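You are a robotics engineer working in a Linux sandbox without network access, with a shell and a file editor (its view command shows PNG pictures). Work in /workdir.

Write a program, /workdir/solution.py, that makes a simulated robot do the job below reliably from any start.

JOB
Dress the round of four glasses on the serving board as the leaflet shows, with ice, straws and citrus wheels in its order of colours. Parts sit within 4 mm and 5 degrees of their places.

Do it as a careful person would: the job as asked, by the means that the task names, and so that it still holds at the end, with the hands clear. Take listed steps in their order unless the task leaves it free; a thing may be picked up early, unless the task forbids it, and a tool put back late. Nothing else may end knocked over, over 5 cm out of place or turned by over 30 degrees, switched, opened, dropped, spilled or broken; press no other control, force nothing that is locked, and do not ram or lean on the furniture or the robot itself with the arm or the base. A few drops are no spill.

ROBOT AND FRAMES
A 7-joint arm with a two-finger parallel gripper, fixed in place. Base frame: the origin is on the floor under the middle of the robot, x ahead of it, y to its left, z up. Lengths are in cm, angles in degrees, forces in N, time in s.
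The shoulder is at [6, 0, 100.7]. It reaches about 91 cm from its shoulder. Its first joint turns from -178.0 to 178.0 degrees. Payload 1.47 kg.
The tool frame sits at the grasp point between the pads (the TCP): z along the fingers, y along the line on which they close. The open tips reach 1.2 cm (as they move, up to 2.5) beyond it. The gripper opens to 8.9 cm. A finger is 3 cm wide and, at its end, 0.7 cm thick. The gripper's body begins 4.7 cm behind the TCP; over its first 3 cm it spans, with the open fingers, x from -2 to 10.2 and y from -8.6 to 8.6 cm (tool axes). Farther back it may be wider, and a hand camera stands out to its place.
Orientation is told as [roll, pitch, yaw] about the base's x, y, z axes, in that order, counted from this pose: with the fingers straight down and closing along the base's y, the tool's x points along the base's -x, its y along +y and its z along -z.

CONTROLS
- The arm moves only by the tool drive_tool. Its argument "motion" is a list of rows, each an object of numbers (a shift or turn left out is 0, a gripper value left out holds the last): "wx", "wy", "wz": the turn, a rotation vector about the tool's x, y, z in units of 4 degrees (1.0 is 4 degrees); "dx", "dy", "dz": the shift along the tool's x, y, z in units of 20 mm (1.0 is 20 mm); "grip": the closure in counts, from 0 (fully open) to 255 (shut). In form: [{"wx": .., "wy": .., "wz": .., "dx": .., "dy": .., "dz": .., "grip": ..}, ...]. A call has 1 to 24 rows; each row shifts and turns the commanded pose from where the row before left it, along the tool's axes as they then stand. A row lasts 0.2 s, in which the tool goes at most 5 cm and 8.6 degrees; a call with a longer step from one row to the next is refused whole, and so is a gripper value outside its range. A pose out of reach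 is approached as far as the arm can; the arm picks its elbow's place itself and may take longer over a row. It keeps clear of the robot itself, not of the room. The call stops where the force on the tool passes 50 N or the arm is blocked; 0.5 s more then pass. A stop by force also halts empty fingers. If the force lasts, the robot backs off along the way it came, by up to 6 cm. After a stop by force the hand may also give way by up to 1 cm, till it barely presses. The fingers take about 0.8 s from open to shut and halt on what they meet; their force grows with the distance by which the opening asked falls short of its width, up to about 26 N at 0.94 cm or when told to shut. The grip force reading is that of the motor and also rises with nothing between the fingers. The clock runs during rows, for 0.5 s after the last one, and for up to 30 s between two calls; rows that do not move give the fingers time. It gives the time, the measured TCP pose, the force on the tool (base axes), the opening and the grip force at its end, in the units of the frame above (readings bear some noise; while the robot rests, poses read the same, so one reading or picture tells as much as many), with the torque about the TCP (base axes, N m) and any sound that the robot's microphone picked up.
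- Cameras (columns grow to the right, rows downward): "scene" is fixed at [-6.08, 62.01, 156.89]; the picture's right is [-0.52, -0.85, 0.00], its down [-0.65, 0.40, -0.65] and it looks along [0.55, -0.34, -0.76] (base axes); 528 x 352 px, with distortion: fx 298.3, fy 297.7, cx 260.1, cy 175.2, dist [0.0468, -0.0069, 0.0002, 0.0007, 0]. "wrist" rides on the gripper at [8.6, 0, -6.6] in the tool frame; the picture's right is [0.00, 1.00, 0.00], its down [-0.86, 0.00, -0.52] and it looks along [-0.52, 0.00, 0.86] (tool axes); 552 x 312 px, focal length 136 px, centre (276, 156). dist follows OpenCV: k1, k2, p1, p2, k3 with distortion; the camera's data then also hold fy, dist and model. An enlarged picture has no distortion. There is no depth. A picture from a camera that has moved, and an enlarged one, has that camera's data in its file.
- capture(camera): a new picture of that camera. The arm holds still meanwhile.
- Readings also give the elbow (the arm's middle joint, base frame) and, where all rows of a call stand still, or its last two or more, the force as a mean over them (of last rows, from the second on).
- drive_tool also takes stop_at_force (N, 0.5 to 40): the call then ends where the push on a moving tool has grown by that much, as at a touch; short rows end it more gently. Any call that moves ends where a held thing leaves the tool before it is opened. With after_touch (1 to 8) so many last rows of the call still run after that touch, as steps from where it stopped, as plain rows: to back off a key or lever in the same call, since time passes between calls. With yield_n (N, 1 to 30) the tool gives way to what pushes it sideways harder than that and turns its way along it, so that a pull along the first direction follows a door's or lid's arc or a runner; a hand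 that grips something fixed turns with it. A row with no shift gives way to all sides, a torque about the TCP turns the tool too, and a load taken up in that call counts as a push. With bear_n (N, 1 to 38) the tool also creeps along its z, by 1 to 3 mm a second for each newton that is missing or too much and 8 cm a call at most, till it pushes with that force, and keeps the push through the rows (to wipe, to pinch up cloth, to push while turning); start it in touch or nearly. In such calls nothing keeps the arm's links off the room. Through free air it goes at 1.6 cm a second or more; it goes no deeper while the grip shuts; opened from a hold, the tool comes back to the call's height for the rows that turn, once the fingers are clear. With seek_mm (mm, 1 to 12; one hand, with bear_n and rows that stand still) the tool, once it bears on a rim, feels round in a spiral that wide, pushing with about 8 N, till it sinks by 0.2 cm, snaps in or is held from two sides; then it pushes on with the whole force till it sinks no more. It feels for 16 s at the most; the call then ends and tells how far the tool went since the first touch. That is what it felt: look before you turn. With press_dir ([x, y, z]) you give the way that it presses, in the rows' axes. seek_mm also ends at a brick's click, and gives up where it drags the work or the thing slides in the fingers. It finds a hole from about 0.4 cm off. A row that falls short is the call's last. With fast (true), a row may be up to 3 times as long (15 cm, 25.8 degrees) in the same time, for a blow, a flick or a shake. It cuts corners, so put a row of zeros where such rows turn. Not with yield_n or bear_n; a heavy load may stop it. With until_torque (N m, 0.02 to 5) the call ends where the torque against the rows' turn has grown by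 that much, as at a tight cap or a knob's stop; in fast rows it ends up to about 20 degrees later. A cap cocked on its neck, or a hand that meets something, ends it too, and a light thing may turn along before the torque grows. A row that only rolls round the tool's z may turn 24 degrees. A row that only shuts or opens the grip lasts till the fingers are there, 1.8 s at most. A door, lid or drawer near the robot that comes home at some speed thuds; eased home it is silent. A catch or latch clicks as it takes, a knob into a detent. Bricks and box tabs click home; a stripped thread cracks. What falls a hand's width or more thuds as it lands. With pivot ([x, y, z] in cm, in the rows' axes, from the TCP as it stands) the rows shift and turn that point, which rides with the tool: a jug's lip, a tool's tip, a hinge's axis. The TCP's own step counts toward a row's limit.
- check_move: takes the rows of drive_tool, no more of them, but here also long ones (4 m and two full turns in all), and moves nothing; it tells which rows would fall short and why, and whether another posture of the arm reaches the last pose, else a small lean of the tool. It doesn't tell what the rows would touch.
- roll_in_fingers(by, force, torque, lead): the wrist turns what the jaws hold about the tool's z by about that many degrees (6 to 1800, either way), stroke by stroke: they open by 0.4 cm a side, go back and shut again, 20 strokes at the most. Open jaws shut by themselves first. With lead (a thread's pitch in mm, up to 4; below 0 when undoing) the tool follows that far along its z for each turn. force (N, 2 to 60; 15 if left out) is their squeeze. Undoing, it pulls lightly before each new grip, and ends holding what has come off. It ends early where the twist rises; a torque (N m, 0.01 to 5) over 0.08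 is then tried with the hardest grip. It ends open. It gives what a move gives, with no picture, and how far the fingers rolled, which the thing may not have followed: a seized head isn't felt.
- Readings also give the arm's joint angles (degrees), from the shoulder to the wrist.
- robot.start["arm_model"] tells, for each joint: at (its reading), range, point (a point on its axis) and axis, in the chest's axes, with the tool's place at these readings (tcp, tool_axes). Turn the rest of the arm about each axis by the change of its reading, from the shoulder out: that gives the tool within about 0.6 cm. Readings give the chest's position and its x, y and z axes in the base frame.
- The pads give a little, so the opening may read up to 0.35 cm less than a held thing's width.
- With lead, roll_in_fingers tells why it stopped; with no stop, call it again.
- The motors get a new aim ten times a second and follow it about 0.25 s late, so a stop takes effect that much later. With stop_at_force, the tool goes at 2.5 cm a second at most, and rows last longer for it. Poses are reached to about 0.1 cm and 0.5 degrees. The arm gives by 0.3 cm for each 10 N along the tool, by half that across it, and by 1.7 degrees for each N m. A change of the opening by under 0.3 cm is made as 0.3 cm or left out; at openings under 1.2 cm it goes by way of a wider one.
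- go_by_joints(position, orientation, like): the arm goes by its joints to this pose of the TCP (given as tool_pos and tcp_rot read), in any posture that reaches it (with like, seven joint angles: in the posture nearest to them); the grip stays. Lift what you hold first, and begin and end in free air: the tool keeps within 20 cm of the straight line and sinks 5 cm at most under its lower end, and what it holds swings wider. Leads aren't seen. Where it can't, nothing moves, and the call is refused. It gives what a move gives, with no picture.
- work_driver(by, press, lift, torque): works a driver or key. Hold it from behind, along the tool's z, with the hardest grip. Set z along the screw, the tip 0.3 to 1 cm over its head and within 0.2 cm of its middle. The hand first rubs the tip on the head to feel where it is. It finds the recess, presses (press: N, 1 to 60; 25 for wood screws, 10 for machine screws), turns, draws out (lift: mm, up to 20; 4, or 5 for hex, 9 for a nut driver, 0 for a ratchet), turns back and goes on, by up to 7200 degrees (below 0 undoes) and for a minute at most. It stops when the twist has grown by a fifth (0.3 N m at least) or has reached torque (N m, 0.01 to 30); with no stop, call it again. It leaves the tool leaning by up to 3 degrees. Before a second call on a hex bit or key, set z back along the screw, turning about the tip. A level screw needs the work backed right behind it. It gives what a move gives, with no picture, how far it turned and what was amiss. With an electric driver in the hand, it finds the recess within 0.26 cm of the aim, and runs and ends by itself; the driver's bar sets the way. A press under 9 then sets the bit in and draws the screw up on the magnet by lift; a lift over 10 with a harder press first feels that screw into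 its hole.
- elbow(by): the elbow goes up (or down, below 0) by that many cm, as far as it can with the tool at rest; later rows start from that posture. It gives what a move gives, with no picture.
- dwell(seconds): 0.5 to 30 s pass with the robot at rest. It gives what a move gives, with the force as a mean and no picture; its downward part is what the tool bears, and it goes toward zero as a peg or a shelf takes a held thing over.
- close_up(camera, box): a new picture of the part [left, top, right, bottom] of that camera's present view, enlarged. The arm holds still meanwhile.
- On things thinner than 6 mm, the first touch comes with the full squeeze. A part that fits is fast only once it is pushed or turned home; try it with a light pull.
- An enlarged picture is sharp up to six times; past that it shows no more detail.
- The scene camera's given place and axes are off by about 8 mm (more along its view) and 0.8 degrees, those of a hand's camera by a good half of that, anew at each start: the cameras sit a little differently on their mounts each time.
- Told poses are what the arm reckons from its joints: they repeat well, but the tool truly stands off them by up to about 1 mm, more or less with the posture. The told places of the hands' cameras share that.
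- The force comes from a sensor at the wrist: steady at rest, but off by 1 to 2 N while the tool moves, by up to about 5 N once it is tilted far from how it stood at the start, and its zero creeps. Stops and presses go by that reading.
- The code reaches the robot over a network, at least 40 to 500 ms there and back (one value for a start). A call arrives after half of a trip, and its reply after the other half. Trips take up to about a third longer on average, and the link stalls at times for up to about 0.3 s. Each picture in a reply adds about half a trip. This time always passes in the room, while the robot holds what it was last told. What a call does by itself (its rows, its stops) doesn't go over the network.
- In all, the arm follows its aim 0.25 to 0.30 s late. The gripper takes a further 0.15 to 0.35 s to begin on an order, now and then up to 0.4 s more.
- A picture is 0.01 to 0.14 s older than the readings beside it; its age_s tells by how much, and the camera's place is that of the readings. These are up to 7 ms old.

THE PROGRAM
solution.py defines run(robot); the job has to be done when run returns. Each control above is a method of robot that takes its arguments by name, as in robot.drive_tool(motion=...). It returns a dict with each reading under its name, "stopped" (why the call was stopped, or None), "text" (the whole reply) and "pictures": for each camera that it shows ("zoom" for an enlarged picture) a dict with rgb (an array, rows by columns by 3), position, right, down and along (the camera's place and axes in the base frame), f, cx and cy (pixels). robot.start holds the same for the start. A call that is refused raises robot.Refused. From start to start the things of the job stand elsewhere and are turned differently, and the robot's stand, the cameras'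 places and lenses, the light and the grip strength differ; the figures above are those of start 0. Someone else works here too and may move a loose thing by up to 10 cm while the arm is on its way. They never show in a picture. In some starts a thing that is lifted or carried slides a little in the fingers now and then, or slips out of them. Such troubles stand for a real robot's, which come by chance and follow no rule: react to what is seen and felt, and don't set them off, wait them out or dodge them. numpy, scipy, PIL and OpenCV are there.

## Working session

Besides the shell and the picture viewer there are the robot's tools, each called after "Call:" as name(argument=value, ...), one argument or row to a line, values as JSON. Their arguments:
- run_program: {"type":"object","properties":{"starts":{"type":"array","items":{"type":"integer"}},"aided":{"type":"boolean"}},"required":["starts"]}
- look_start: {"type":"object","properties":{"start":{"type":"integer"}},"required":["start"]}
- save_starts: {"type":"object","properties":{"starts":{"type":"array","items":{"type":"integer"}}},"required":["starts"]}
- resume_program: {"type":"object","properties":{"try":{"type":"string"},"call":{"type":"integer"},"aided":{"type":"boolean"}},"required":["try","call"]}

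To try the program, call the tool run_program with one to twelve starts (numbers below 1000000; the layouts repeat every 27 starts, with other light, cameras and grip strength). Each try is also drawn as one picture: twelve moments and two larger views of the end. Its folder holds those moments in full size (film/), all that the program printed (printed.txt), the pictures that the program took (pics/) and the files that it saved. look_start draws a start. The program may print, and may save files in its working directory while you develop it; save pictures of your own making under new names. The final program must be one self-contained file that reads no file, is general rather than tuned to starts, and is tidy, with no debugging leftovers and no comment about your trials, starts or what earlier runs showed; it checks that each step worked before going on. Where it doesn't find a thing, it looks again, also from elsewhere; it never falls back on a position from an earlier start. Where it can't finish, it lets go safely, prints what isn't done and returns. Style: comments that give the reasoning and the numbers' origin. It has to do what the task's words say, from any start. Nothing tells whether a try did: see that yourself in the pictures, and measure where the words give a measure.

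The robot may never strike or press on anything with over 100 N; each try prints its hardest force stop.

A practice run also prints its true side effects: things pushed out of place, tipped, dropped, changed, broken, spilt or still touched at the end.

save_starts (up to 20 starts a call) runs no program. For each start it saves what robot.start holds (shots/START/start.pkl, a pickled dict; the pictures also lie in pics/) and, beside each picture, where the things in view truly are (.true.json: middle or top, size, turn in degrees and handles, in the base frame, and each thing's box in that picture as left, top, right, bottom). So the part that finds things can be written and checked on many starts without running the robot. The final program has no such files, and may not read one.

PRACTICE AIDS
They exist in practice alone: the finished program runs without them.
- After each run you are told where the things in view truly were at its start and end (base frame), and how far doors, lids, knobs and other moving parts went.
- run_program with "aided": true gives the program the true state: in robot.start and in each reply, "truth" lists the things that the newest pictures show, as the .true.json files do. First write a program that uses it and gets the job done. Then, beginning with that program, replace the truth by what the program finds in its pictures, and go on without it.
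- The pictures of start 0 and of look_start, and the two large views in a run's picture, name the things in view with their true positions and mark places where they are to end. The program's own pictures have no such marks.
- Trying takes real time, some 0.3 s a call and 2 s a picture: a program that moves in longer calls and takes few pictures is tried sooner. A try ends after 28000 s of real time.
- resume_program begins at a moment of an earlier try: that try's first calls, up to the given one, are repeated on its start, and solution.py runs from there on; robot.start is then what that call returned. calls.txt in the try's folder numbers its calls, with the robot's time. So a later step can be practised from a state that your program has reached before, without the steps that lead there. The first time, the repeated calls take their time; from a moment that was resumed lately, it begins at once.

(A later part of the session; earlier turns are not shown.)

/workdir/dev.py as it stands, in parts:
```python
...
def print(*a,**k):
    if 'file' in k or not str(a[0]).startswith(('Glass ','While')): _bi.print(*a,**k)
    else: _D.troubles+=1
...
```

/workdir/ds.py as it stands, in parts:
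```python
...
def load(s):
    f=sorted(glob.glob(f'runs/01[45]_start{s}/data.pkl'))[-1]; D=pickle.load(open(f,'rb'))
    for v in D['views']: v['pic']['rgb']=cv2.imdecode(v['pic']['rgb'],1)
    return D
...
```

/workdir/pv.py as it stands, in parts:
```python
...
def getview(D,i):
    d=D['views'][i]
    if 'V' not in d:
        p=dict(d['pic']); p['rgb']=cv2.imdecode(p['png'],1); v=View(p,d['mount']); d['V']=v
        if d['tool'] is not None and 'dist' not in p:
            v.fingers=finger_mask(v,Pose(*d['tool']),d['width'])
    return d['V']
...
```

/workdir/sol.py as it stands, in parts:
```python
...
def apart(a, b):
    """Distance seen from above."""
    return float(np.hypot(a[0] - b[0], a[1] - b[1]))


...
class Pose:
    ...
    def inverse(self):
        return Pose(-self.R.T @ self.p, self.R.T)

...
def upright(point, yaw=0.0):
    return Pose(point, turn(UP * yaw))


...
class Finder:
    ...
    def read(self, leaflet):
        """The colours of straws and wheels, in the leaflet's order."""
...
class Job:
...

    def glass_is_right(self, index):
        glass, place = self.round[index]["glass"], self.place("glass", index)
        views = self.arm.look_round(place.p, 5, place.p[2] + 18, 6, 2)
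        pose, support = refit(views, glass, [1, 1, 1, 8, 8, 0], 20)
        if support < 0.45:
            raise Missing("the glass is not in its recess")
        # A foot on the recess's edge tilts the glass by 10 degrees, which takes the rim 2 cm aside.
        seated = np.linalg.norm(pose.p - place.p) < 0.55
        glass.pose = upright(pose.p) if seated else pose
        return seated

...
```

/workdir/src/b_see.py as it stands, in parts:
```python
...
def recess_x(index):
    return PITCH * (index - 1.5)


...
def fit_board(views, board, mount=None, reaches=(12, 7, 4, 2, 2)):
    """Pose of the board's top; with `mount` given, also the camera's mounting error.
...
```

```bash
cd /workdir && cat > ev.py <<'E'
"""python ev.py RUN (aided: last truth in data.pkl)  |  python ev.py < pasted 'truly, at the end' lines"""
import sys,re,glob,pickle,numpy as np
def judge(tag,T):
    b=[t for t in T if 'board' in t[0]][0]; a=np.radians(b[2]); R=np.array([[np.cos(a),-np.sin(a),0],[np.sin(a),np.cos(a),0],[0,0,1]])
    out=[]; bad=0
    for key,off,z,per in (('glass',(0,0),81.95,0),('ice',(0,-.1),80.8,90),('straw',(0,1.95),85.9,0),('wheel',(2.6,0),88.1,180)):
        L=[t for t in T if key in t[0]]; es=[]; ys=[]; idx=[]
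        for n,p,y in L:
            q=(np.array(p)-[*b[1][:2],0])@R; i=int(np.clip(round((q[0]-off[0]+12.75)/8.5),0,3)); idx.append(i)
            es.append(np.linalg.norm(q-[i*8.5-12.75+off[0],off[1],z]))
            if per: ys.append(abs((y-b[2]+per/2)%per-per/2))
        want={'wheel':[0,1,3]}.get(key,[0,1,2,3]); ok=(sorted(idx) if key in('glass','ice') else idx)==want
        bad+=(not ok) or max(es)>.4 or max(ys+[0])>5
        out.append('%s %s%s%s'%(key,' '.join('%.2f'%e for e in es),' yaw %d'%max(ys) if ys else '','' if ok else ' ORDER %s'%idx))
    print(tag,'BAD' if bad else 'ok ',' | '.join(out))
if len(sys.argv)>1:
    for r in sorted(glob.glob(f'runs/{sys.argv[1]}*/data.pkl')):
        D=pickle.load(open(r,'rb')); judge(r.split('/')[1],[(t['name'],t['centre'],t['yaw']) for t in D['views'][-1]['truth']])
else:
    for k,l in enumerate(sys.stdin):
        T=[(n,[float(x) for x in p.split(',')],float(y)) for n,p,y in re.findall(r'([a-z ]+?)(?: middle)? \[([^\]]+)\],? (?:turned )?(-?[\d.]+)',l)]
        if T: judge(l.split()[0],T)
E
python ev.py 033; grep -B12 "REFUSED" runs/033_start14/log.txt | tail -14 | cut -c1-150
```

```text
033_start10 ok  glass 0.11 0.05 0.13 0.13 | ice 0.10 0.15 0.10 0.10 yaw 1 | straw 0.20 0.19 0.23 0.24 | wheel 0.08 0.14 0.16 yaw 1
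033_start11 ok  glass 0.19 0.18 0.08 0.17 | ice 0.13 0.21 0.09 0.15 yaw 1 | straw 0.20 0.04 0.26 0.12 | wheel 0.18 0.12 0.03 yaw 1
033_start13 ok  glass 0.14 0.24 0.10 0.14 | ice 0.07 0.24 0.06 0.14 yaw 1 | straw 0.26 0.21 0.35 0.17 | wheel 0.15 0.14 0.16 yaw 0
033_start14 ok  glass 0.07 0.27 0.12 0.07 | ice 0.25 0.11 0.05 0.05 yaw 2 | straw 0.16 0.07 0.07 0.16 | wheel 0.11 0.27 0.11 yaw 1
033_start7 ok  glass 0.17 0.10 0.13 0.21 | ice 0.08 0.09 0.10 0.40 yaw 1 | straw 0.21 0.22 0.18 0.18 | wheel 0.15 0.22 0.28 yaw 1
033_start8 ok  glass 0.07 0.06 0.27 0.10 | ice 0.06 0.27 0.13 0.07 yaw 1 | straw 0.23 0.03 0.14 0.18 | wheel 0.26 0.09 0.11 yaw 0
[21 p7 35s]    fit board find_board [7, 8] sup 0.75 0.81 mv 0.02 0.01 -0.11 rot 0.0 0.0 -0.0 err 0.05 0.01 -0.11 tilt 0.0/0 yaw -0.0
[21 p7 35s] board 50.02 -7.46 76.09 -90.02724879700901 mount -0.02 -0.20 -0.86 -0.16 -0.02 -0.19
[44 p18 64s] REFUSED go_by_joints it found no way there; nothing moved -83 -37 0 124 8 88 -62
```

Call:
run_program(
  starts=[15,17,18,19,12,16],
  aided=true,
)

```text
start 15: the program ran to its end; ended at 797 s after 566 calls; force stops 0; side effects: none; picture: runs/034_start15/film.png
truly, at the start (base frame, cm): serving board middle [47.1, 42.6, 75.1], turned -38.0 degrees; collins glass middle [18.2, 44.9, 81.1], turned -36.0 degrees; long ice block middle [57.8, 49.3, 78.4], turned -119.0 degrees; cocktail straw middle [68.1, 19.2, 84.3], turned 138.0 degrees; lime wheel middle [65.6, 26.9, 78.4], turned -42.0 degrees; collins glass middle [9.1, 58.9, 81.3], turned 17.0 degrees; long ice block middle [23.6, 38.2, 78.4], turned -6.0 degrees; cocktail straw middle [60.1, 10.3, 84.3], turned 138.0 degrees; orange wheel middle [56.2, 16.5, 78.4], turned -42.0 degrees; collins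 glass middle [26.1, 60.7, 81.3], turned -61.0 degrees; long ice block middle [41.6, 17.8, 78.4], turned -49.0 degrees; cocktail straw middle [72.1, 23.7, 84.3], turned 138.0 degrees; collins glass middle [45.8, 61.2, 80.7], turned 53.0 degrees; long ice block middle [30.9, 29.5, 78.4], turned 22.0 degrees; cocktail straw middle [64.1, 14.8, 84.3], turned 138.0 degrees; lemon wheel middle [60.9, 21.7, 78.4], turned -42.0 degrees
truly, at the end (base frame, cm): serving board middle [47.1, 42.6, 75.1], turned -38.0 degrees; collins glass middle [37.2, 50.5, 81.9], turned -87.0 degrees; long ice block middle [57.2, 34.5, 80.8], turned 141.0 degrees; cocktail straw middle [38.5, 52.0, 85.9], turned 170.0 degrees; lime wheel middle [39.2, 48.9, 88.1], turned 142.0 degrees; collins glass middle [43.8, 45.2, 81.9], turned -156.0 degrees; long ice block middle [50.6, 39.8, 80.8], turned -127.0 degrees; cocktail straw middle [45.0, 46.8, 85.9], turned 176.0 degrees; orange wheel middle [45.9, 43.6, 88.1], turned 141.0 degrees; collins glass middle [50.6, 39.9, 81.9], turned 156.0 degrees; long ice block middle [43.8, 45.0, 80.8], turned -128.0 degrees; cocktail straw middle [51.8, 41.3, 85.9], turned 160.0 degrees; collins glass middle [57.2, 34.6, 81.9], turned -45.0 degrees; long ice block middle [37.2, 50.5, 80.8], turned -37.0 degrees; cocktail straw middle [58.5, 36.1, 85.9], turned -164.0 degrees; lemon wheel middle [59.2, 33.1, 88.1], turned 143.0 degrees
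The round is dressed.
calls 566 troubles 0 clock 797 real 778

start 17: the program ran to its end; ended at 1501 s after 939 calls; force stops 0; side effects: none; picture: runs/034_start17/film.png
truly, at the start (base frame, cm): serving board middle [43.1, 41.4, 75.1], turned -45.0 degrees; collins glass middle [9.9, 49.6, 80.7], turned 172.0 degrees; long ice block middle [56.3, 44.5, 78.4], turned -122.0 degrees; cocktail straw middle [68.6, 17.5, 84.3], turned 151.0 degrees; lime wheel middle [64.4, 24.4, 78.4], turned -29.0 degrees; collins glass middle [25.7, 61.4, 81.3], turned -102.0 degrees; long ice block middle [44.7, 62.0, 78.4], turned 36.0 degrees; cocktail straw middle [62.7, 7.0, 84.3], turned 151.0 degrees; orange wheel middle [57.6, 12.2, 78.4], turned -29.0 degrees; collins glass middle [35.3, 76.4, 80.7], turned 178.0 degrees; long ice block middle [19.0, 38.4, 75.4], turned 166.0 degrees; cocktail straw middle [71.5, 22.7, 84.3], turned 151.0 degrees; collins glass middle [38.0, 60.0, 81.0], turned -140.0 degrees; long ice block middle [42.8, 17.6, 78.4], turned 22.0 degrees; cocktail straw middle [65.7, 12.3, 84.3], turned 151.0 degrees; lemon wheel middle [61.0, 18.3, 78.4], turned -29.0 degrees
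truly, at the end (base frame, cm): serving board middle [43.1, 41.4, 75.1], turned -45.0 degrees; collins glass middle [34.1, 50.4, 81.9], turned 97.0 degrees; long ice block middle [40.3, 45.0, 80.8], turned -175.0 degrees; cocktail straw middle [35.7, 51.7, 85.9], turned 158.0 degrees; lime wheel middle [36.1, 48.6, 88.1], turned 135.0 degrees; collins glass middle [40.3, 44.4, 81.9], turned 110.0 degrees; long ice block middle [46.3, 38.3, 80.8], turned -45.0 degrees; cocktail straw middle [41.3, 43.3, 85.6], turned -156.0 degrees; orange wheel middle [42.8, 44.1, 88.1], turned 166.0 degrees; collins glass middle [52.3, 32.6, 81.9], turned -166.0 degrees; long ice block middle [52.4, 32.5, 80.8], turned -135.0 degrees; cocktail straw middle [47.7, 39.7, 85.9], turned -180.0 degrees; collins glass middle [46.4, 38.4, 81.9], turned 84.0 degrees; long ice block middle [34.1, 50.2, 80.8], turned -45.0 degrees; cocktail straw middle [53.6, 33.9, 85.9], turned -171.0 degrees; lemon wheel middle [54.2, 30.9, 88.1], turned 134.0 degrees
Not done: the straw of place 2.
Not done: the wheel of place 2.
calls 939 troubles 8 clock 1500 real 1305

start 18: the program ran to its end; ended at 967 s after 607 calls; force stops 0; side effects: none; picture: runs/034_start18/film.png
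truly, at the start (base frame, cm): serving board middle [50.0, -12.5, 75.1], turned -90.0 degrees; collins glass middle [28.5, 11.5, 80.7], turned -49.0 degrees; long ice block middle [28.3, -36.0, 78.4], turned -23.0 degrees; cocktail straw middle [52.7, -46.8, 84.3], turned 106.0 degrees; lime wheel middle [54.7, -39.0, 78.4], turned -74.0 degrees; collins glass middle [43.9, 19.2, 81.3], turned 57.0 degrees; long ice block middle [41.6, -15.8, 78.4], turned -62.0 degrees; cocktail straw middle [41.2, -50.1, 84.3], turned 106.0 degrees; orange wheel middle [41.2, -42.8, 78.4], turned -74.0 degrees; collins glass middle [62.7, 3.3, 80.7], turned -42.0 degrees; long ice block middle [57.9, -11.9, 78.4], turned 64.0 degrees; cocktail straw middle [58.5, -45.2, 84.3], turned 106.0 degrees; collins glass middle [55.5, 19.6, 81.3], turned 38.0 degrees; long ice block middle [25.6, 0.7, 78.4], turned 168.0 degrees; cocktail straw middle [47.0, -48.5, 84.3], turned 106.0 degrees; lemon wheel middle [48.0, -40.9, 78.4], turned -74.0 degrees
truly, at the end (base frame, cm): serving board middle [50.0, -12.5, 75.1], turned -90.0 degrees; collins glass middle [49.9, 0.1, 81.9], turned -169.0 degrees; long ice block middle [49.7, -16.7, 80.8], turned -88.0 degrees; cocktail straw middle [51.8, -0.1, 85.9], turned 156.0 degrees; lime wheel middle [49.8, -2.5, 88.1], turned 88.0 degrees; collins glass middle [49.8, -8.3, 81.9], turned -123.0 degrees; long ice block middle [49.7, -8.4, 80.8], turned -89.0 degrees; cocktail straw middle [51.7, -8.4, 85.9], turned 155.0 degrees; orange wheel middle [49.7, -10.8, 88.1], turned 91.0 degrees; collins glass middle [49.8, -25.3, 81.9], turned -88.0 degrees; long ice block middle [49.8, -25.2, 80.8], turned 0.0 degrees; cocktail straw middle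 [51.7, -16.7, 85.9], turned -176.0 degrees; collins glass middle [49.9, -16.7, 81.9], turned -22.0 degrees; long ice block middle [49.9, 0.0, 80.8], turned -90.0 degrees; cocktail straw middle [51.7, -25.3, 85.9], turned 159.0 degrees; lemon wheel middle [49.8, -27.8, 88.1], turned 91.0 degrees
The round is dressed.
calls 607 troubles 1 clock 967 real 850

start 19: the program ran to its end; ended at 1041 s after 646 calls; force stops 0; side effects: none; picture: runs/034_start19/film.png
truly, at the start (base frame, cm): serving board middle [48.6, 37.1, 75.1], turned -39.0 degrees; collins glass middle [36.0, 80.9, 80.7], turned -115.0 degrees; long ice block middle [32.7, 64.4, 79.0], turned -42.0 degrees; cocktail straw middle [69.2, 12.8, 84.3], turned 142.0 degrees; lime wheel middle [66.1, 20.3, 78.4], turned -38.0 degrees; collins glass middle [24.9, 65.8, 81.3], turned 117.0 degrees; long ice block middle [62.5, 42.0, 78.4], turned -48.0 degrees; cocktail straw middle [61.9, 3.3, 84.3], turned 142.0 degrees; orange wheel middle [57.5, 9.2, 78.4], turned -38.0 degrees; collins glass middle [20.0, 40.2, 80.7], turned -62.0 degrees; long ice block middle [25.0, 51.5, 79.0], turned -113.0 degrees; cocktail straw middle [72.9, 17.6, 84.3], turned 142.0 degrees; collins glass middle [11.9, 49.2, 81.1], turned -61.0 degrees; long ice block middle [80.9, 14.5, 78.4], turned -123.0 degrees; cocktail straw middle [65.5, 8.1, 84.3], turned 142.0 degrees; lemon wheel middle [61.8, 14.7, 78.4], turned -38.0 degrees
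truly, at the end (base frame, cm): serving board middle [48.6, 37.1, 75.1], turned -39.0 degrees; collins glass middle [58.6, 28.9, 81.9], turned -80.0 degrees; long ice block middle [45.6, 39.8, 80.8], turned -129.0 degrees; cocktail straw middle [40.2, 46.7, 85.9], turned -165.0 degrees; lime wheel middle [40.9, 43.7, 88.1], turned -39.0 degrees; collins glass middle [52.2, 34.5, 81.9], turned 18.0 degrees; long ice block middle [52.2, 34.3, 80.8], turned -129.0 degrees; cocktail straw middle [46.9, 41.4, 85.9], turned -165.0 degrees; orange wheel middle [47.5, 38.3, 88.1], turned 140.0 degrees; collins glass middle [38.9, 45.3, 81.9], turned 121.0 degrees; long ice block middle [38.9, 45.2, 80.8], turned 141.0 degrees; cocktail straw middle [53.6, 36.0, 85.9], turned 171.0 degrees; collins glass middle [45.6, 39.9, 81.9], turned -130.0 degrees; long ice block middle [58.5, 28.8, 80.8], turned 141.0 degrees; cocktail straw middle [59.7, 30.5, 85.9], turned 179.0 degrees; lemon wheel middle [60.5, 27.3, 88.1], turned 140.0 degrees
The round is dressed.
calls 646 troubles 1 clock 1040 real 906

start 12: the program ran to its end; ended at 1076 s after 681 calls; force stops 0; side effects: none; picture: runs/034_start12/film.png
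truly, at the start (base frame, cm): serving board middle [53.7, 1.3, 75.1], turned -100.0 degrees; collins glass middle [39.5, 25.9, 81.3], turned 9.0 degrees; long ice block middle [27.9, 5.5, 78.4], turned 139.0 degrees; cocktail straw middle [48.6, -31.0, 84.3], turned 98.0 degrees; lime wheel middle [51.6, -23.5, 78.4], turned -82.0 degrees; collins glass middle [33.9, 41.1, 81.3], turned -103.0 degrees; long ice block middle [37.6, -15.3, 78.4], turned -5.0 degrees; cocktail straw middle [36.7, -32.6, 84.3], turned 98.0 degrees; orange wheel middle [37.7, -25.4, 78.4], turned -82.0 degrees; collins glass middle [58.1, 40.0, 81.1], turned -123.0 degrees; long ice block middle [29.2, -3.8, 78.4], turned -1.0 degrees; cocktail straw middle [54.5, -30.2, 84.3], turned 98.0 degrees; collins glass middle [67.1, 32.9, 80.7], turned 116.0 degrees; long ice block middle [28.2, -35.6, 78.4], turned -97.0 degrees; cocktail straw middle [42.6, -31.8, 84.3], turned 98.0 degrees; lemon wheel middle [44.7, -24.5, 78.4], turned -82.0 degrees
truly, at the end (base frame, cm): serving board middle [53.7, 1.3, 75.1], turned -100.0 degrees; collins glass middle [56.0, 13.7, 81.9], turned 178.0 degrees; long ice block middle [55.9, 13.6, 80.8], turned 171.0 degrees; cocktail straw middle [57.9, 13.2, 85.9], turned 99.0 degrees; lime wheel middle [55.6, 11.2, 88.1], turned 81.0 degrees; collins glass middle [54.5, 5.4, 81.9], turned 172.0 degrees; long ice block middle [53.0, -3.0, 80.8], turned -99.0 degrees; cocktail straw middle [56.4, 4.9, 85.9], turned 135.0 degrees; orange wheel middle [54.1, 2.9, 88.1], turned -100.0 degrees; collins glass middle [53.1, -2.9, 81.9], turned 103.0 degrees; long ice block middle [54.4, 5.4, 80.8], turned 80.0 degrees; cocktail straw middle [55.0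, -3.2, 85.9], turned 127.0 degrees; collins glass middle [51.7, -11.3, 81.9], turned -28.0 degrees; long ice block middle [51.6, -11.4, 80.8], turned -99.0 degrees; cocktail straw middle [53.5, -11.7, 85.9], turned 135.0 degrees; lemon wheel middle [51.3, -13.9, 88.1], turned 82.0 degrees
The round is dressed.
calls 681 troubles 0 clock 1076 real 951

start 16: the program ran to its end; ended at 852 s after 545 calls; force stops 0; side effects: none; picture: runs/034_start16/film.png
truly, at the start (base frame, cm): serving board middle [34.5, 40.2, 75.1], turned -43.0 degrees; collins glass middle [3.6, 38.0, 80.7], turned 108.0 degrees; long ice block middle [0.5, 69.6, 75.4], turned -139.0 degrees; cocktail straw middle [66.7, 22.0, 84.3], turned 134.0 degrees; lime wheel middle [64.7, 29.9, 78.4], turned -46.0 degrees; collins glass middle [22.8, 72.2, 80.7], turned 126.0 degrees; long ice block middle [46.4, 5.6, 78.4], turned -77.0 degrees; cocktail straw middle [58.0, 13.8, 84.3], turned 134.0 degrees; orange wheel middle [54.6, 20.2, 78.4], turned -46.0 degrees; collins glass middle [16.3, 64.6, 81.3], turned 160.0 degrees; long ice block middle [41.0, 55.4, 78.4], turned -48.0 degrees; cocktail straw middle [71.0, 26.2, 84.3], turned 134.0 degrees; collins glass middle [35.0, 67.7, 80.7], turned -138.0 degrees; long ice block middle [46.0, 49.5, 78.4], turned -36.0 degrees; cocktail straw middle [62.3, 17.9, 84.3], turned 134.0 degrees; lemon wheel middle [59.7, 25.0, 78.4], turned -46.0 degrees
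truly, at the end (base frame, cm): serving board middle [34.5, 40.2, 75.1], turned -43.0 degrees; collins glass middle [25.2, 48.9, 81.9], turned -101.0 degrees; long ice block middle [44.1, 31.4, 80.8], turned 47.0 degrees; cocktail straw middle [26.5, 50.3, 85.9], turned 155.0 degrees; lime wheel middle [27.2, 47.2, 88.1], turned 137.0 degrees; collins glass middle [44.1, 31.5, 81.9], turned 9.0 degrees; long ice block middle [25.2, 48.8, 80.8], turned -132.0 degrees; cocktail straw middle [32.8, 44.5, 85.9], turned 171.0 degrees; orange wheel middle [33.4, 41.6, 88.1], turned 137.0 degrees; collins glass middle [31.5, 43.2, 81.9], turned 13.0 degrees; long ice block middle [37.8, 37.2, 80.8], turned -133.0 degrees; cocktail straw middle [39.2, 38.8, 85.9], turned 156.0 degrees; collins glass middle [37.9, 37.3, 81.9], turned 89.0 degrees; long ice block middle [31.6, 43.2, 80.8], turned -132.0 degrees; cocktail straw middle [45.3, 32.8, 85.9], turned 168.0 degrees; lemon wheel middle [46.0, 29.8, 88.1], turned 138.0 degrees
The round is dressed.
calls 545 troubles 0 clock 852 real 802
```

```bash
cd /workdir && grep -v "meets\|carried\|LIKE\|find_rim\|leads" runs/034_start17/log.txt | sed -n '/== ice 1/,/== ice 2/p' | cut -c1-160; grep "==\|TROUBLE\|WRONG\|RIGHT\|STOP\|choose\|picked" runs/034_start17/log.txt | sed -n '/== straw 0/,$p' | cut -c1-120 | head -70
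```

```text
[186 p61 304s] == ice 1
[190 p63 309s]    fit ice measure [63, 64] sup 0.93 1.00 mv -0.05 -0.02 -0.02 rot -0.0 -0.0 0.4 err 0.01 -0.05 0.06 tilt 0.0/0 yaw 0.3
[190 p63 309s]  choose ice polar 41 67 84 17 5 cost 0.00
[194 p64 315s]    fit ice pick [65] sup 0.97 mv -0.04 0.02 0.00 rot -0.0 -0.0 -0.5 err -0.05 -0.02 0.05 tilt 0.0/0 yaw -0.2
[198 p64 323s]  picked w 2.79 F 27.0
[201 p65 328s]    fit ice regard [66] sup 0.69 mv -0.01 -0.00 -0.06 rot -0.1 -0.7 -0.0 err -0.04 0.03 -0.09 tilt 0.7/0 yaw 0.4
[206 p66 339s]  lower rest -0.04 F -0.1 0.2 -0.5 T 0.00 -0.01 0.01
[212 p68 348s]    fit ice ice_is_right [68, 69] sup 0.75 0.73 mv 0.08 0.01 0.06 rot 0.0 0.0 0.9 err 0.11 -0.04 -0.02 tilt 0.0/0 yaw -0.1
[212 p68 348s]  WRONG ice 1 -0.02 0.16 0.06 yaw 0.5 tilt 0.0
[219 p68 364s] == ice 1
[223 p70 367s]    fit ice ice_is_right [70, 71] sup 0.68 0.67 mv 0.05 0.00 0.02 rot -0.0 0.0 0.2 err 0.13 -0.05 -0.06 tilt 0.0/0 yaw 0.2
[223 p70 367s]  RIGHT ice 1 -0.01 -0.11 0.02 yaw -0.2 tilt 0.0
[223 p70 367s] == ice 2
[334 p94 557s] == straw 0
[338 p96 563s]  choose green straw polar 16 65 94 3 15 cost 0.00
[345 p97 576s]  picked w 0.68 F 1.8
[367 p102 612s]  WRONG straw 0 2.03 -0.73 -0.16 yaw 44.7 tilt 6.0
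[367 p102 612s]  choose green straw polar 58 58 95 -4 13 cost 0.00
[374 p103 627s]  picked w 0.68 F 3.0
[374 p103 627s] == straw 0
[395 p108 660s]  RIGHT straw 0 0.10 0.04 0.00 yaw 0.0 tilt 0.2
[395 p108 660s] == straw 1
[399 p110 665s]  choose orange straw polar 7 57 94 2 15 cost 0.00
[408 p111 683s]  picked w 0.68 F 2.3
[430 p116 719s]  WRONG straw 1 -0.04 -0.33 0.04 yaw 0.0 tilt 0.1
[430 p116 719s]  choose orange straw polar 52 58 96 3 15 cost 0.00
[445 p117 746s]  picked w 0.68 F 2.8
[445 p117 746s] == straw 1
[466 p122 778s]  RIGHT straw 1 0.03 -0.04 0.08 yaw 0.0 tilt 0.6
[466 p122 778s] == straw 2
[470 p124 783s]  choose blue straw polar 19 69 94 -0 20 cost 0.00
[481 p125 804s]  picked w 0.68 F 2.8
[503 p130 838s]  RIGHT straw 2 -0.15 -0.12 -0.02 yaw -0.0 tilt 0.4
[503 p130 838s] == straw 3
[508 p132 845s]  choose yellow straw polar 12 61 94 6 15 cost 0.00
[517 p133 861s]  picked w 0.68 F 1.3
[539 p138 895s]  RIGHT straw 3 0.01 -0.20 -0.02 yaw 0.0 tilt 0.1
[539 p138 895s] == wheel 0
[543 p140 899s]  choose green wheel polar 23 63 82 -52 20 cost 0.00
[553 p141 916s]  picked w 0.68 F 2.2
[567 p145 940s]  RIGHT wheel 0 -0.05 0.07 -0.02 yaw 0.2 tilt 0.5
[567 p145 940s] == wheel 1
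[571 p147 945s]  choose orange wheel polar 14 53 82 -43 15 cost 0.07
[579 p148 959s]  picked w 0.71 F 2.1
[593 p152 981s]  RIGHT wheel 1 -0.04 0.01 0.00 yaw 1.0 tilt 0.7
[593 p152 981s] == wheel 3
[597 p154 986s]  choose yellow wheel polar 19 58 82 -48 25 cost 0.06
[605 p155 1000s]  picked w 0.68 F 2.4
[619 p159 1023s]  RIGHT wheel 3 -0.13 -0.02 0.10 yaw -1.1 tilt 0.5
[623 p161 1028s]  RIGHT wheel 0 -0.03 0.07 -0.03 yaw 0.1 tilt 0.4
[623 p161 1028s]  RIGHT straw 0 0.10 0.04 -0.01 yaw 0.0 tilt 0.1
[627 p163 1032s]  RIGHT wheel 1 -0.04 -0.00 0.03 yaw 1.2 tilt 0.4
[627 p163 1032s]  WRONG straw 1 -2.27 -0.85 -0.11 yaw 44.9 tilt 7.0
[631 p165 1037s]  RIGHT straw 2 -0.01 -0.15 0.00 yaw 0.0 tilt 0.2
[635 p167 1042s]  RIGHT straw 3 0.02 -0.21 -0.02 yaw 44.6 tilt 0.3
[635 p167 1042s]  RIGHT wheel 3 -0.12 -0.01 0.10 yaw -1.1 tilt 0.3
[635 p167 1042s] == straw 1
[639 p169 1048s]  WRONG straw 1 -2.28 -0.81 -0.16 yaw -44.9 tilt 6.9
[639 p169 1048s]  choose orange straw polar 54 57 95 -3 22 cost 0.00
[646 p170 1063s]  picked w 0.68 F 2.0
[646 p170 1063s] == straw 1
[666 p175 1094s]  WRONG straw 1 0.31 -0.63 -0.02 yaw 0.0 tilt 1.5
[666 p175 1094s]  choose orange straw polar 52 57 95 3 17 cost 0.00
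[677 p176 1114s]  picked w 0.68 F 2.9
[677 p176 1114s] == straw 1
[698 p181 1147s]  WRONG straw 1 0.06 -0.44 0.02 yaw 0.0 tilt 0.8
[698 p181 1147s]  choose orange straw polar 52 57 96 3 16 cost 0.00
[709 p182 1168s]  picked w 0.68 F 2.4
[709 p182 1168s] == straw 1
[723 p185 1188s] TROUBLE in serve the straw met the rim or the ice
[724 p185 1191s] == straw 1
[730 p187 1199s] TROUBLE in serve the straw met the rim or the ice
[731 p187 1203s] == straw 1
[733 p188 1204s] TROUBLE in regard the orange straw can't be seen in the fingers
[734 p188 1208s] == straw 1
[808 p222 1315s] TROUBLE in locate no orange straw was found
[814 p224 1327s]  RIGHT wheel 0 -0.04 0.11 -0.06 yaw 0.3 tilt 0.5
[814 p224 1327s]  RIGHT straw 0 0.13 0.05 -0.11 yaw 44.6 tilt 0.0
[818 p226 1332s]  WRONG wheel 1 -0.21 -0.66 -0.02 yaw -12.7 tilt 0.1
[822 p228 1336s]  RIGHT straw 2 -0.01 -0.15 -0.02 yaw -0.0 tilt 0.2
[826 p230 1342s]  RIGHT straw 3 0.01 -0.21 0.02 yaw 0.0 tilt 0.2
[826 p230 1342s]  RIGHT wheel 3 -0.12 -0.00 0.09 yaw -1.2 tilt 0.0
[826 p230 1342s] == wheel 1
```

```bash
cd /workdir && cat > ev2.py <<'E'
import sys,re,glob,pickle,numpy as np,collections
S=collections.defaultdict(list)
for r in sorted(sum([glob.glob(f'runs/{a}*/data.pkl') for a in sys.argv[1:]],[])):
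    if '034_start17' in r: continue
    D=pickle.load(open(r,'rb')); T=D['views'][-1]['truth']; log=open(r.replace('data.pkl','log.txt')).read()
    m=re.search(r'\] board (\S+) (\S+) (\S+) (\S+)',log); a=np.radians(float(m[4])); b=[t for t in T if 'board' in t['name']][0]
    R=np.array([[np.cos(a),-np.sin(a)],[np.sin(a),np.cos(a)]]); E={}
    for key,off in (('glass',(0,0)),('ice b',(0,-.1)),('cocktail straw',(0,1.95)),('wheel',(2.6,0))):
        for t in T:
            if key in t['name']:
                q=(np.array(t['centre'][:2])-b['centre'][:2])@R; i=int(np.clip(round((q[0]-off[0]+12.75)/8.5),0,3)); E[key,i]=q-[i*8.5-12.75+off[0],off[1]]
    for (k,i),e in E.items(): S[k].append(e); S[k+' rel'].append(e-E['glass',i])
    print(r.split('/')[1],'board err',np.round((np.array([float(m[1]),float(m[2])])-b['centre'][:2])@R,2),'glass',' '.join('(%.2f %.2f)'%tuple(E['glass',i]) for i in range(4)),'max %.2f'%max(np.hypot(*e) for e in E.values()))
for k,v in S.items(): v=np.array(v); print(k.ljust(20),len(v),'mean',v.mean(0).round(2),'sd',v.std(0).round(2),'top',np.sort(np.hypot(*v.T))[-4:].round(2))
E
python ev2.py 033 034
```

```text
033_start10 board err [ 0.03 -0.03] glass (0.09 0.02) (0.01 -0.02) (0.06 0.09) (-0.09 -0.02) max 0.24
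033_start11 board err [ 0.01 -0.01] glass (0.08 -0.10) (-0.00 0.08) (0.06 0.13) (0.13 0.04) max 0.24
033_start13 board err [-0.01  0.07] glass (-0.05 0.01) (-0.13 -0.02) (0.13 0.02) (-0.09 0.27) max 0.34
033_start14 board err [-0.04  0.02] glass (-0.05 -0.01) (-0.25 -0.10) (-0.05 0.00) (-0.05 -0.09) max 0.27
033_start7 board err [0.02 0.04] glass (0.02 0.16) (0.15 0.14) (0.07 0.06) (-0.01 0.12) max 0.40
033_start8 board err [-0.    0.09] glass (-0.10 0.18) (0.03 0.02) (0.08 0.07) (0.02 0.03) max 0.23
034_start12 board err [0.11 0.04] glass (0.14 0.18) (0.07 0.10) (-0.01 0.12) (0.01 0.15) max 0.36
034_start15 board err [-0.05 -0.07] glass (0.08 0.10) (0.05 0.01) (0.17 0.04) (0.13 -0.05) max 0.26
034_start16 board err [ 0.06 -0.  ] glass (0.02 0.08) (0.01 0.17) (0.22 0.18) (0.21 0.13) max 0.34
034_start18 board err [-0.04 -0.12] glass (0.15 -0.12) (0.05 -0.21) (-0.05 -0.09) (0.05 -0.18) max 0.39
034_start19 board err [0.15 0.07] glass (0.05 0.20) (0.16 0.27) (0.18 0.27) (0.18 -0.01) max 0.48
glass                44 mean [0.04 0.05] sd [0.1  0.11] top [0.28 0.29 0.31 0.32]
glass rel            44 mean [0. 0.] sd [0. 0.] top [0. 0. 0. 0.]
ice b                44 mean [0.07 0.06] sd [0.13 0.12] top [0.34 0.36 0.38 0.4 ]
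ice b rel            44 mean [0.03 0.01] sd [0.07 0.06] top [0.14 0.14 0.18 0.21]
cocktail straw       44 mean [0.07 0.03] sd [0.15 0.14] top [0.36 0.37 0.39 0.48]
cocktail straw rel   44 mean [ 0.03 -0.02] sd [0.1  0.08] top [0.2  0.21 0.21 0.23]
wheel                33 mean [-0.02  0.04] sd [0.09 0.15] top [0.27 0.28 0.3  0.31]
wheel rel            33 mean [-0.05 -0.  ] sd [0.05 0.06] top [0.15 0.15 0.17 0.17]
```

```bash
cd /workdir && grep -v "LIKE\|leads" runs/034_start17/log.txt | sed -n '/^\[709 /,/^\[760 /p' | cut -c1-170 | head -30; cat > t26.py <<'E'
from pv import *
import sys,re
A=[]
for r in sorted(glob.glob('runs/03[34]*/data.pkl')):
    D=pickle.load(open(r,'rb')); log=open(r.replace('data.pkl','log.txt')).read()
    m=re.search(r'\] board (\S+) (\S+) (\S+) (\S+)',log); B=upright([float(m[i]) for i in (1,2,3)],float(m[4])); row=[]
    for c in D['cases']:
        if c['ctx']=='glass_is_right':
            V=[getview(D,i) for i in c['views']]; T=D['views'][c['views'][-1]]['truth']; p=B.inverse()(c['out'][0]); i=int(round((p[0]+12.75)/8.5))
            b=[t for v in D['views'] for t in v['truth'] if 'board' in t['name']][-1]; g=min([t for t in T if 'glass' in t['name']],key=lambda t:apart(t['centre'],c['out'][0]))
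            true=((np.array(g['centre'])-b['centre'])@B.R)[:2]-[recess_x(i),0]; own=p[:2]-[recess_x(i),0]
            B2,_,sup=fit_board(V,B,reaches=(8,4,2,2)); loc=B2.inverse()(c['out'][0])[:2]-[recess_x(i),0]
            A.append([true,own,loc]); row.append('t(%.2f %.2f) o(%.2f %.2f) l(%.2f %.2f)'%(*true,*own,*loc))
    print(r.split('/')[1][4:],' | '.join(row))
A=np.array(A); print('true rms',np.sqrt((A[:,0]**2).mean(0)),'own err',(A[:,1]-A[:,0]).mean(0),(A[:,1]-A[:,0]).std(0),'local err',(A[:,2]-A[:,0]).mean(0),(A[:,2]-A[:,0]).std(0))
E
python t26.py; grep -n "def fit_board" -A32 src/b_see.py
```

```text
[709 p182 1168s]  picked w 0.68 F 2.4
[709 p182 1168s] == straw 1
[711 p182 1171s]  carried polar 52 58 111 -6 15
[712 p183 1171s]    fit straw regard [184] sup 0.88 mv 0.00 0.00 -0.00 rot -0.1 -0.1 -0.0 err -0.15 -0.08 -0.10 tilt 0.3/1
[713 p184 1171s]    fit glass find_rim [185] sup 0.81 mv -0.07 -0.06 0.00 rot -0.0 0.0 -0.0 err 0.06 -0.07 0.01 tilt 0.0/0
[715 p184 1176s]   meets False -0.3 0.8 0.2 sq 2.8
[718 p184 1181s]  lower rest -0.04 F -0.1 0.3 0.4 T -0.04 0.00 0.01
[719 p185 1181s]    fit straw regard [186] sup 0.89 mv -0.00 -0.04 0.00 rot 0.1 2.6 -0.0 err -0.07 -0.04 -0.05 tilt 3.8/4
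[721 p185 1184s]   meets False -0.6 0.3 0.5 sq 2.2
[722 p185 1187s]   meets True -0.2 0.5 0.8 sq 2.0
[723 p185 1188s] TROUBLE in serve the straw met the rim or the ice
[724 p185 1191s] == straw 1
[725 p185 1192s]  carried polar 52 57 111 -7 19
[726 p186 1192s]    fit straw regard [187] sup 0.30 mv 0.00 0.01 -0.00 rot -1.0 2.9 0.0 err 0.82 -0.22 -0.68 tilt 3.1/12
[727 p187 1192s]    fit glass find_rim [188] sup 0.86 mv 0.03 0.01 0.00 rot -0.0 0.0 -0.0 err 0.09 -0.08 0.01 tilt 0.0/0
[729 p187 1198s]   meets True -0.7 0.7 0.1 sq 2.5
[730 p187 1199s] TROUBLE in serve the straw met the rim or the ice
[731 p187 1203s] == straw 1
[732 p187 1204s]  carried polar 52 57 111 -7 21
[733 p188 1204s]    fit straw regard [189] sup 0.25 mv 0.00 0.02 -0.00 rot -0.6 5.2 0.0 err 0.54 -0.25 -1.91 tilt 5.4/14
[733 p188 1204s] TROUBLE in regard the orange straw can't be seen in the fingers
[734 p188 1208s] == straw 1
[744 p190 1231s]    fit straw measure [190, 191] sup 0.02 0.26 mv -0.19 0.10 -0.00 rot -0.6 -0.9 0.0 err 3.71 -0.40 -0.12 tilt 1.7/0
[744 p190 1231s]  ! search_round
[778 p207 1277s]    fit straw measure [207, 208] sup 0.43 0.41 mv -0.60 0.28 0.24 rot -1.2 -3.6 -0.0 err -9.47 21.59 -11.60 tilt 90.1/0
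[778 p207 1277s]  ! search_round
[808 p222 1315s] TROUBLE in locate no orange straw was found
[814 p224 1327s]    fit glass find_rim [224, 225] sup 0.83 0.88 mv -0.03 -0.01 0.01 rot -0.0 0.0 -0.0 err 0.08 -0.15 0.01 tilt 0.0/0
[814 p224 1327s]    fit wheel wheel_is_right [224, 225] sup 0.85 0.70 mv -0.04 0.11 -0.06 rot 0.5 -0.0 0.3 err 0.09 -0.05 -0.13 tilt 0.5/0 yaw 0.7
[814 p224 1327s]  RIGHT wheel 0 -0.04 0.11 -0.06 yaw 0.3 tilt 0.5
start10 t(0.09 0.02) o(0.09 -0.00) l(0.05 0.07) | t(0.01 -0.02) o(0.02 -0.05) l(-0.01 0.01) | t(0.06 0.09) o(0.10 0.07) l(0.09 0.07) | t(0.12 0.05) o(0.11 0.05) l(0.10 0.05)
start11 t(0.08 -0.10) o(0.11 -0.08) l(0.11 -0.06) | t(-0.07 0.01) o(-0.00 0.04) l(-0.02 0.03) | t(0.06 0.13) o(0.00 0.11) l(0.03 0.13) | t(0.13 0.04) o(0.06 0.05) l(0.04 0.05)
start13 t(-0.05 0.01) o(-0.09 0.03) l(-0.09 0.04) | t(-0.13 -0.02) o(-0.14 -0.03) l(-0.14 -0.01) | t(0.13 0.02) o(0.10 0.05) l(0.08 0.10) | t(-0.09 0.27) o(-0.09 0.30) l(-0.11 0.31)
start14 t(-0.05 -0.01) o(-0.05 0.00) l(-0.06 0.01) | t(-0.25 -0.10) o(-0.19 -0.03) l(-0.19 -0.00) | t(-0.05 0.00) o(-0.08 0.07) l(-0.07 0.10) | t(-0.15 -0.09) o(-0.16 0.01) l(-0.07 0.03)
start7 t(-0.05 0.10) o(0.05 0.13) l(0.04 0.15) | t(0.08 0.22) o(0.16 0.21) l(0.15 0.23) | t(0.07 0.06) o(0.10 0.14) l(0.09 0.14) | t(-0.08 0.05) o(-0.01 0.12) l(-0.02 0.14)
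start8 t(-0.20 0.19) o(-0.18 0.16) l(-0.18 0.17) | t(0.03 0.02) o(0.01 0.01) l(0.01 0.04) | t(0.08 0.07) o(0.05 0.02) l(0.04 0.09) | t(0.02 0.03) o(0.02 0.02) l(-0.01 0.05)
start12 t(-0.06 0.15) o(-0.05 0.19) l(-0.05 0.20) | t(0.07 0.10) o(0.04 0.10) l(0.04 0.12) | t(-0.01 0.12) o(-0.01 0.14) l(-0.04 0.16) | t(0.01 0.15) o(0.00 0.13) l(-0.07 0.16)
start15 t(0.08 0.10) o(0.14 0.08) l(0.08 0.07) | t(0.05 0.01) o(0.16 -0.01) l(0.10 0.04) | t(0.17 0.04) o(0.22 0.05) l(0.20 0.11) | t(0.13 -0.05) o(0.16 -0.03) l(0.00 0.09)
start16 t(0.02 0.08) o(0.05 0.13) l(-0.02 0.13) | t(0.01 0.17) o(0.01 0.29) l(-0.05 0.27) | t(0.22 0.18) o(0.16 0.19) l(0.14 0.21) | t(0.21 0.13) o(0.18 0.13) l(0.19 0.16)
start17 t(0.02 0.08) o(0.05 0.06) l(0.03 0.10) | t(0.15 0.17) o(0.14 0.19) l(0.11 0.21) | t(0.21 0.18) o(0.18 0.11) l(0.17 0.21) | t(0.12 0.20) o(0.05 0.18) l(0.05 0.26)
start18 t(0.15 -0.12) o(0.23 0.00) l(0.14 0.04) | t(0.05 -0.21) o(0.02 -0.11) l(-0.02 -0.08) | t(0.05 -0.09) o(-0.01 -0.02) l(-0.00 -0.02) | t(-0.05 -0.18) o(-0.05 -0.08) l(0.01 -0.05)
start19 t(0.05 0.20) o(0.09 0.14) l(0.05 0.16) | t(0.08 0.20) o(0.16 0.13) l(0.12 0.16) | t(0.18 0.27) o(0.20 0.16) l(0.18 0.29) | t(0.10 -0.08) o(0.16 -0.16) l(0.15 -0.09)
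true rms [0.10999195 0.12662849] own err [0.00994185 0.01203471] [0.04501065 0.05197721] local err [-0.00893437  0.04212876] [0.04864211 0.04683754]
352:def fit_board(views, board, mount=None, reaches=(12, 7, 4, 2, 2)):
353-    """Pose of the board's top; with `mount` given, also the camera's mounting error.
354-
355-    The recesses are darker than the top, and the top is darker than the table.  Of the outer edges
356-    only those count that hide their side face, as the side's lower edge would mislead.
357-    """
358-    points, outs, is_side = board_edges()
359-
360-    def pose_of(x):
361-        return upright(board.p + x[:3], board.yaw + x[3])
362-
363-    def outline(x, view):
364-        pose = pose_of(x)
365-        camera = view.camera if mount is None else view.told.nudged(mount + x[4:])
366-        world, out = pose(points), outs @ pose.R.T
367-        facing = ((camera.p - world) * out).sum(1)
368-        uv, normal = across(view, world, np.cross(UP, out), out, camera)
369-        return uv, normal, ~is_side | (facing < 1.0)
370-
371-    def respond(view, uv):
372-        return slope(sample(view.map("light"), uv))
373-
374-    # The mounting is told to be off by about 5 mm and half a degree.
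375-    spread = [9, 9, 0.002, 30] if mount is None else [9, 9, 3, 30] + [1.0] * 6
376-    x, support = fit_outline(views, outline, spread, reaches, respond, 0.04)
377-    return pose_of(x), None if mount is None else mount + x[4:], support
378-
379-
380-def plate_contrast(views, board):
381-    """How much yellower than the rest of that side the middle of the board's -y side is."""
382-    x, z = np.meshgrid(np.arange(-8, 8.1, 0.25), np.arange(-1.7, -0.3, 0.2))
383-    points = board(np.stack([x, np.full_like(x, -BOARD[1] / 2 - 0.05), z], -1))
384-    contrasts = [0.0]
```

```bash
cd /workdir && cat src/e_garnish.py; python pv.py 034_start17 184 186 187 189 190 226
```

```text
# ---------------------------------------------------------------------------------------------
# Straws (pose: the upper end, z along the straw) and wheels (pose: the middle, y along the axle)
# ---------------------------------------------------------------------------------------------
def tint(colours, colour):
    """How strongly logarithmic colours show this hue; the wood scores about 0.35 as orange."""
    cos, sin, _ = heading(HUES[colour])
    red, yellow = colours[..., 0] - colours[..., 1], colours[..., 1] - colours[..., 2]
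    along, aside = cos * red + sin * yellow, np.abs(cos * yellow - sin * red)
    shade = np.maximum(along - 2 * np.maximum(aside - 0.15 * along, 0), 0)
    if cos > 0:
        # Shaded wood has the warm hues too, but its red stays under about 100 of 255.
        shade *= np.clip((colours[..., 0] - 4.7) / 0.4, 0, 1)
    return shade.astype(np.float32)


def tinted_edge(colour):
    """Response to an edge that has this hue on its inner side, and no more of it outside."""
    def respond(view, uv):
        shade = blur_along(tint(sample(view.colours, uv), colour), 1.0)
        inner, outer = np.roll(shade, 4, 1), np.roll(shade, -4, 1)
        fitting = np.clip(inner / 0.3, 0, 1) * np.clip((inner - outer + 0.1) / 0.25, 0, 1)
        # The step is taken from plain values, as logarithms would draw it to its darker side.
        step = np.linalg.norm([slope(plane) for plane in cv2.split(sample(view.rgb, uv))], axis=0)
        return fitting * step / 250
    return respond


def tint_map(view, colour):
    """From 0 to 1, how plainly each pixel shows a part of this hue."""
    if ("tint", colour) not in view.maps:
        tints = {name: tint(view.colours, name) for name in HUES}
        # The table fills much of any picture, so what is no stronger than that isn't a part.
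        shade = np.clip((tints[colour] - np.percentile(tints[colour], 75) - 0.08) / 0.25, 0, 1)
        view.maps["tint", colour] = np.float32(shade * (tints[colour] >= np.max(list(tints.values()), 0)))
    return view.maps["tint", colour]


def seen_in(views, maps, points):
    """The sum of the pictures' maps at the points, and how many of the pictures show each."""
    total, count = 0, 0
    for view, image in zip(views, maps):
        uv = view.project(points)
        seen = view.inside(uv) & view.clear(uv)
        total, count = total + seen * sample(image, uv), count + seen
    return np.array([total, count])


def spot_tinted(views, area, colour, heights, blur):
    """The likeliest places of a part of this hue that shows at all these heights."""
    cell, maps = 0.25, [tint_map(view, colour) for view in views]
    total, count = sum(seen_in(views, maps, area.grid(cell, z)) for z in heights)
    score = np.float32(total / (count + 0.5 * len(heights)))
    score = cv2.GaussianBlur(score, (0, 0), blur / cell) - cv2.GaussianBlur(score, (0, 0), 2 / cell)
    grid = area.grid(cell, heights[-1])
    return [grid[row, col] for row, col, value in peaks(score, 4, 2.5 / cell) if value > 0.03]


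def spot_straw(views, area, colour, top):
    """Score and pose of a straw that stands with its end at the height `top`."""
    found = [(0.0, None)]
    for place in spot_tinted(views, area, colour, top - np.linspace(1, 11, 6), 0.25):
        pose = upright(at_height(place, top))
        seeing = showing(views, pose.p - 6 * UP)
        if seeing:
            pose, support = fit_straw(seeing, pose, colour, [1, 1, 0.3, 2, 2], 5)
            found.append((overall(support), pose))
    return max(found, key=lambda entry: entry[0])


def spot_fallen_straw(views, area, colour, table):
    """Score and pose of a straw that lies or leans anyhow: the best line through tinted points."""
    maps = [tint_map(view, colour) for view in views]
    points = []
    for z in table + np.arange(STRAW_R, STRAW_H, 0.5):
        grid = area.grid(0.4, z)
        total, count = seen_in(views, maps, grid)
        points += list(grid[total > 0.5 * count + 0.4])
    if not points:
        return 0.0, None
    first, second = np.array(points)[np.random.default_rng(0).integers(len(points), size=(2, 3000))]
    axes = unit(second - first + 1e-3 * UP)
    lines = first[:, None] + np.arange(-STRAW_H, STRAW_H + 0.1, 0.5)[:, None] * axes[:, None]
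    # A straw is tinted all along its length and not beside it, unlike the wheels and the print.
    aside = 0.9 * unit(np.cross(axes, UP + [0.01, 0, 0]))[:, None]
    middle, left, right = (total / (count + 0.5) for total, count in
                           (seen_in(views, maps, lines + k * aside) for k in (0, -1, 1)))
    evidence = (middle - (left + right) / 2) * (lines[..., 2] > table - 0.3)
    score = cv2.blur(evidence, (int(2 * STRAW_H) + 1, 1), borderType=cv2.BORDER_CONSTANT)
    line, step = np.unravel_index(np.argmax(score), score.shape)
    axis = axes[line] if axes[line, 2] > 0 else -axes[line]
    pose = Pose(lines[line, step] + axis * STRAW_H / 2, swing(UP, axis))
    pose, support = fit_straw(showing(views, lines[line, step]) or views, pose, colour, [1, 1, 1, 4, 4], 8,
                              (0.0, STRAW_H))
    return overall(support), pose


def fit_straw(views, pose, colour, spread, reach, shown=(0.0, 11.0)):
    """Fit the stretch `shown` of a straw, counted from its upper end; `spread` as for a glass."""
    along = np.linspace(shown[0] + 0.3, shown[1] - 0.3, 20)
    ends = np.r_[np.ones(40, bool), np.full(16, shown[0] == 0), np.full(16, shown[1] == STRAW_H)]

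    def outline(x, view):
        placed = pose.nudged(np.r_[x, 0])
        uv, normal, use, _ = cylinder_outline(view, placed.p, placed.axis, STRAW_R, STRAW_H, along)
        return uv, normal, use & ends

    x, support = fit_outline(views, outline, spread, narrowing(reach, 2), tinted_edge(colour), 0.04,
                             slack(views))
    return pose.nudged(np.r_[x, 0]), support


def straw_end(view, pose):
    """By how much a held straw's upper end seems lower than in this pose, and its far edge there.

    That end is in deep shade between the pads, but keeps its strong colour.
    """
    aside = unit(np.cross(pose.p - view.camera.p, pose.axis))
    slides, offsets = np.arange(-1.5, GRIPS["straw"].depth, 0.05), np.linspace(-0.2, 0.2, 9)
    edges = pose.p + STRAW_R * np.cross(pose.axis, aside) - slides[:, None] * pose.axis
    colours = sample(view.colours, view.project(edges[:, None] + offsets[:, None] * aside))
    # The straws have a chroma of 0.8 or more in the shade; the wood has up to 0.5.
    first = np.argmax(cv2.blur(np.linalg.norm(np.diff(colours), axis=-1).max(1), (1, 5)) > 0.6)
    first = first or np.argmin(np.abs(slides))
    return slides[first], edges[first]


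def spot_held_straw(view, pose, colour, gauged):
    """Pose and support of a straw between the pads.

    In one picture, a straw that has slid down looks like one that sits nearer the pads' front.
    Only when its height has been `gauged` by touch does the upper end tell where across the pads it is.
    """
    slide, edge = straw_end(view, pose)
    sight = unit(edge - view.camera.p) @ pose.R
    if gauged and sight[2] < -0.5:
        top = pose([slide * sight[0] / sight[2], 0, 0])
        pose = Pose(top, swing(pose.axis, top - pose([0, 0, -STRAW_H])) @ pose.R)
    elif not gauged and slide > 0.6:
        pose = pose.shifted(-pose.axis * slide)
    return fit_straw([view], pose, colour, [0.02, 0.05, 0.01, 1, 3], 30, (3.0, STRAW_H))


def fit_wheel(views, pose, colour, spread, reach):
    """Fit a wheel's upper part, clear of its slit.  `spread`: three shifts, lean and yaw."""
    def moved(x):
        return pose.nudged(np.r_[x[:4], 0, x[4]])

    def outline(x, view):
        placed = moved(x)
        axle = placed.R[:, 1]
        uv, normal, use, points = cylinder_outline(
            view, placed.p + axle * WHEEL_T / 2, axle, WHEEL_R, WHEEL_T, np.linspace(0.2, 0.5, 4))
        return uv, normal, use & ((points - placed.p) @ placed.axis > -1.2)

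    x, support = fit_outline(views, outline, spread, narrowing(reach, 2), tinted_edge(colour), 0.04,
                             slack(views))
    return moved(x), support


def spot_wheel(views, area, colour, z):
    """Score and pose of a wheel that hangs with its middle at the height z."""
    found = [(0.0, None)]
    for place in spot_tinted(views, area, colour, z + np.array([0.5, 1.3, 2.1]), 0.8):
        seeing = showing(views, place)
        for yaw in np.arange(0, 180, 30.0) if seeing else ():
            pose = upright(at_height(place, z), yaw)
            pose, support = fit_wheel(seeing, pose, colour, [1, 1, 0.1, 1, 20], 6)
            found.append((overall(support), pose))
    return max(found, key=lambda entry: entry[0])
```

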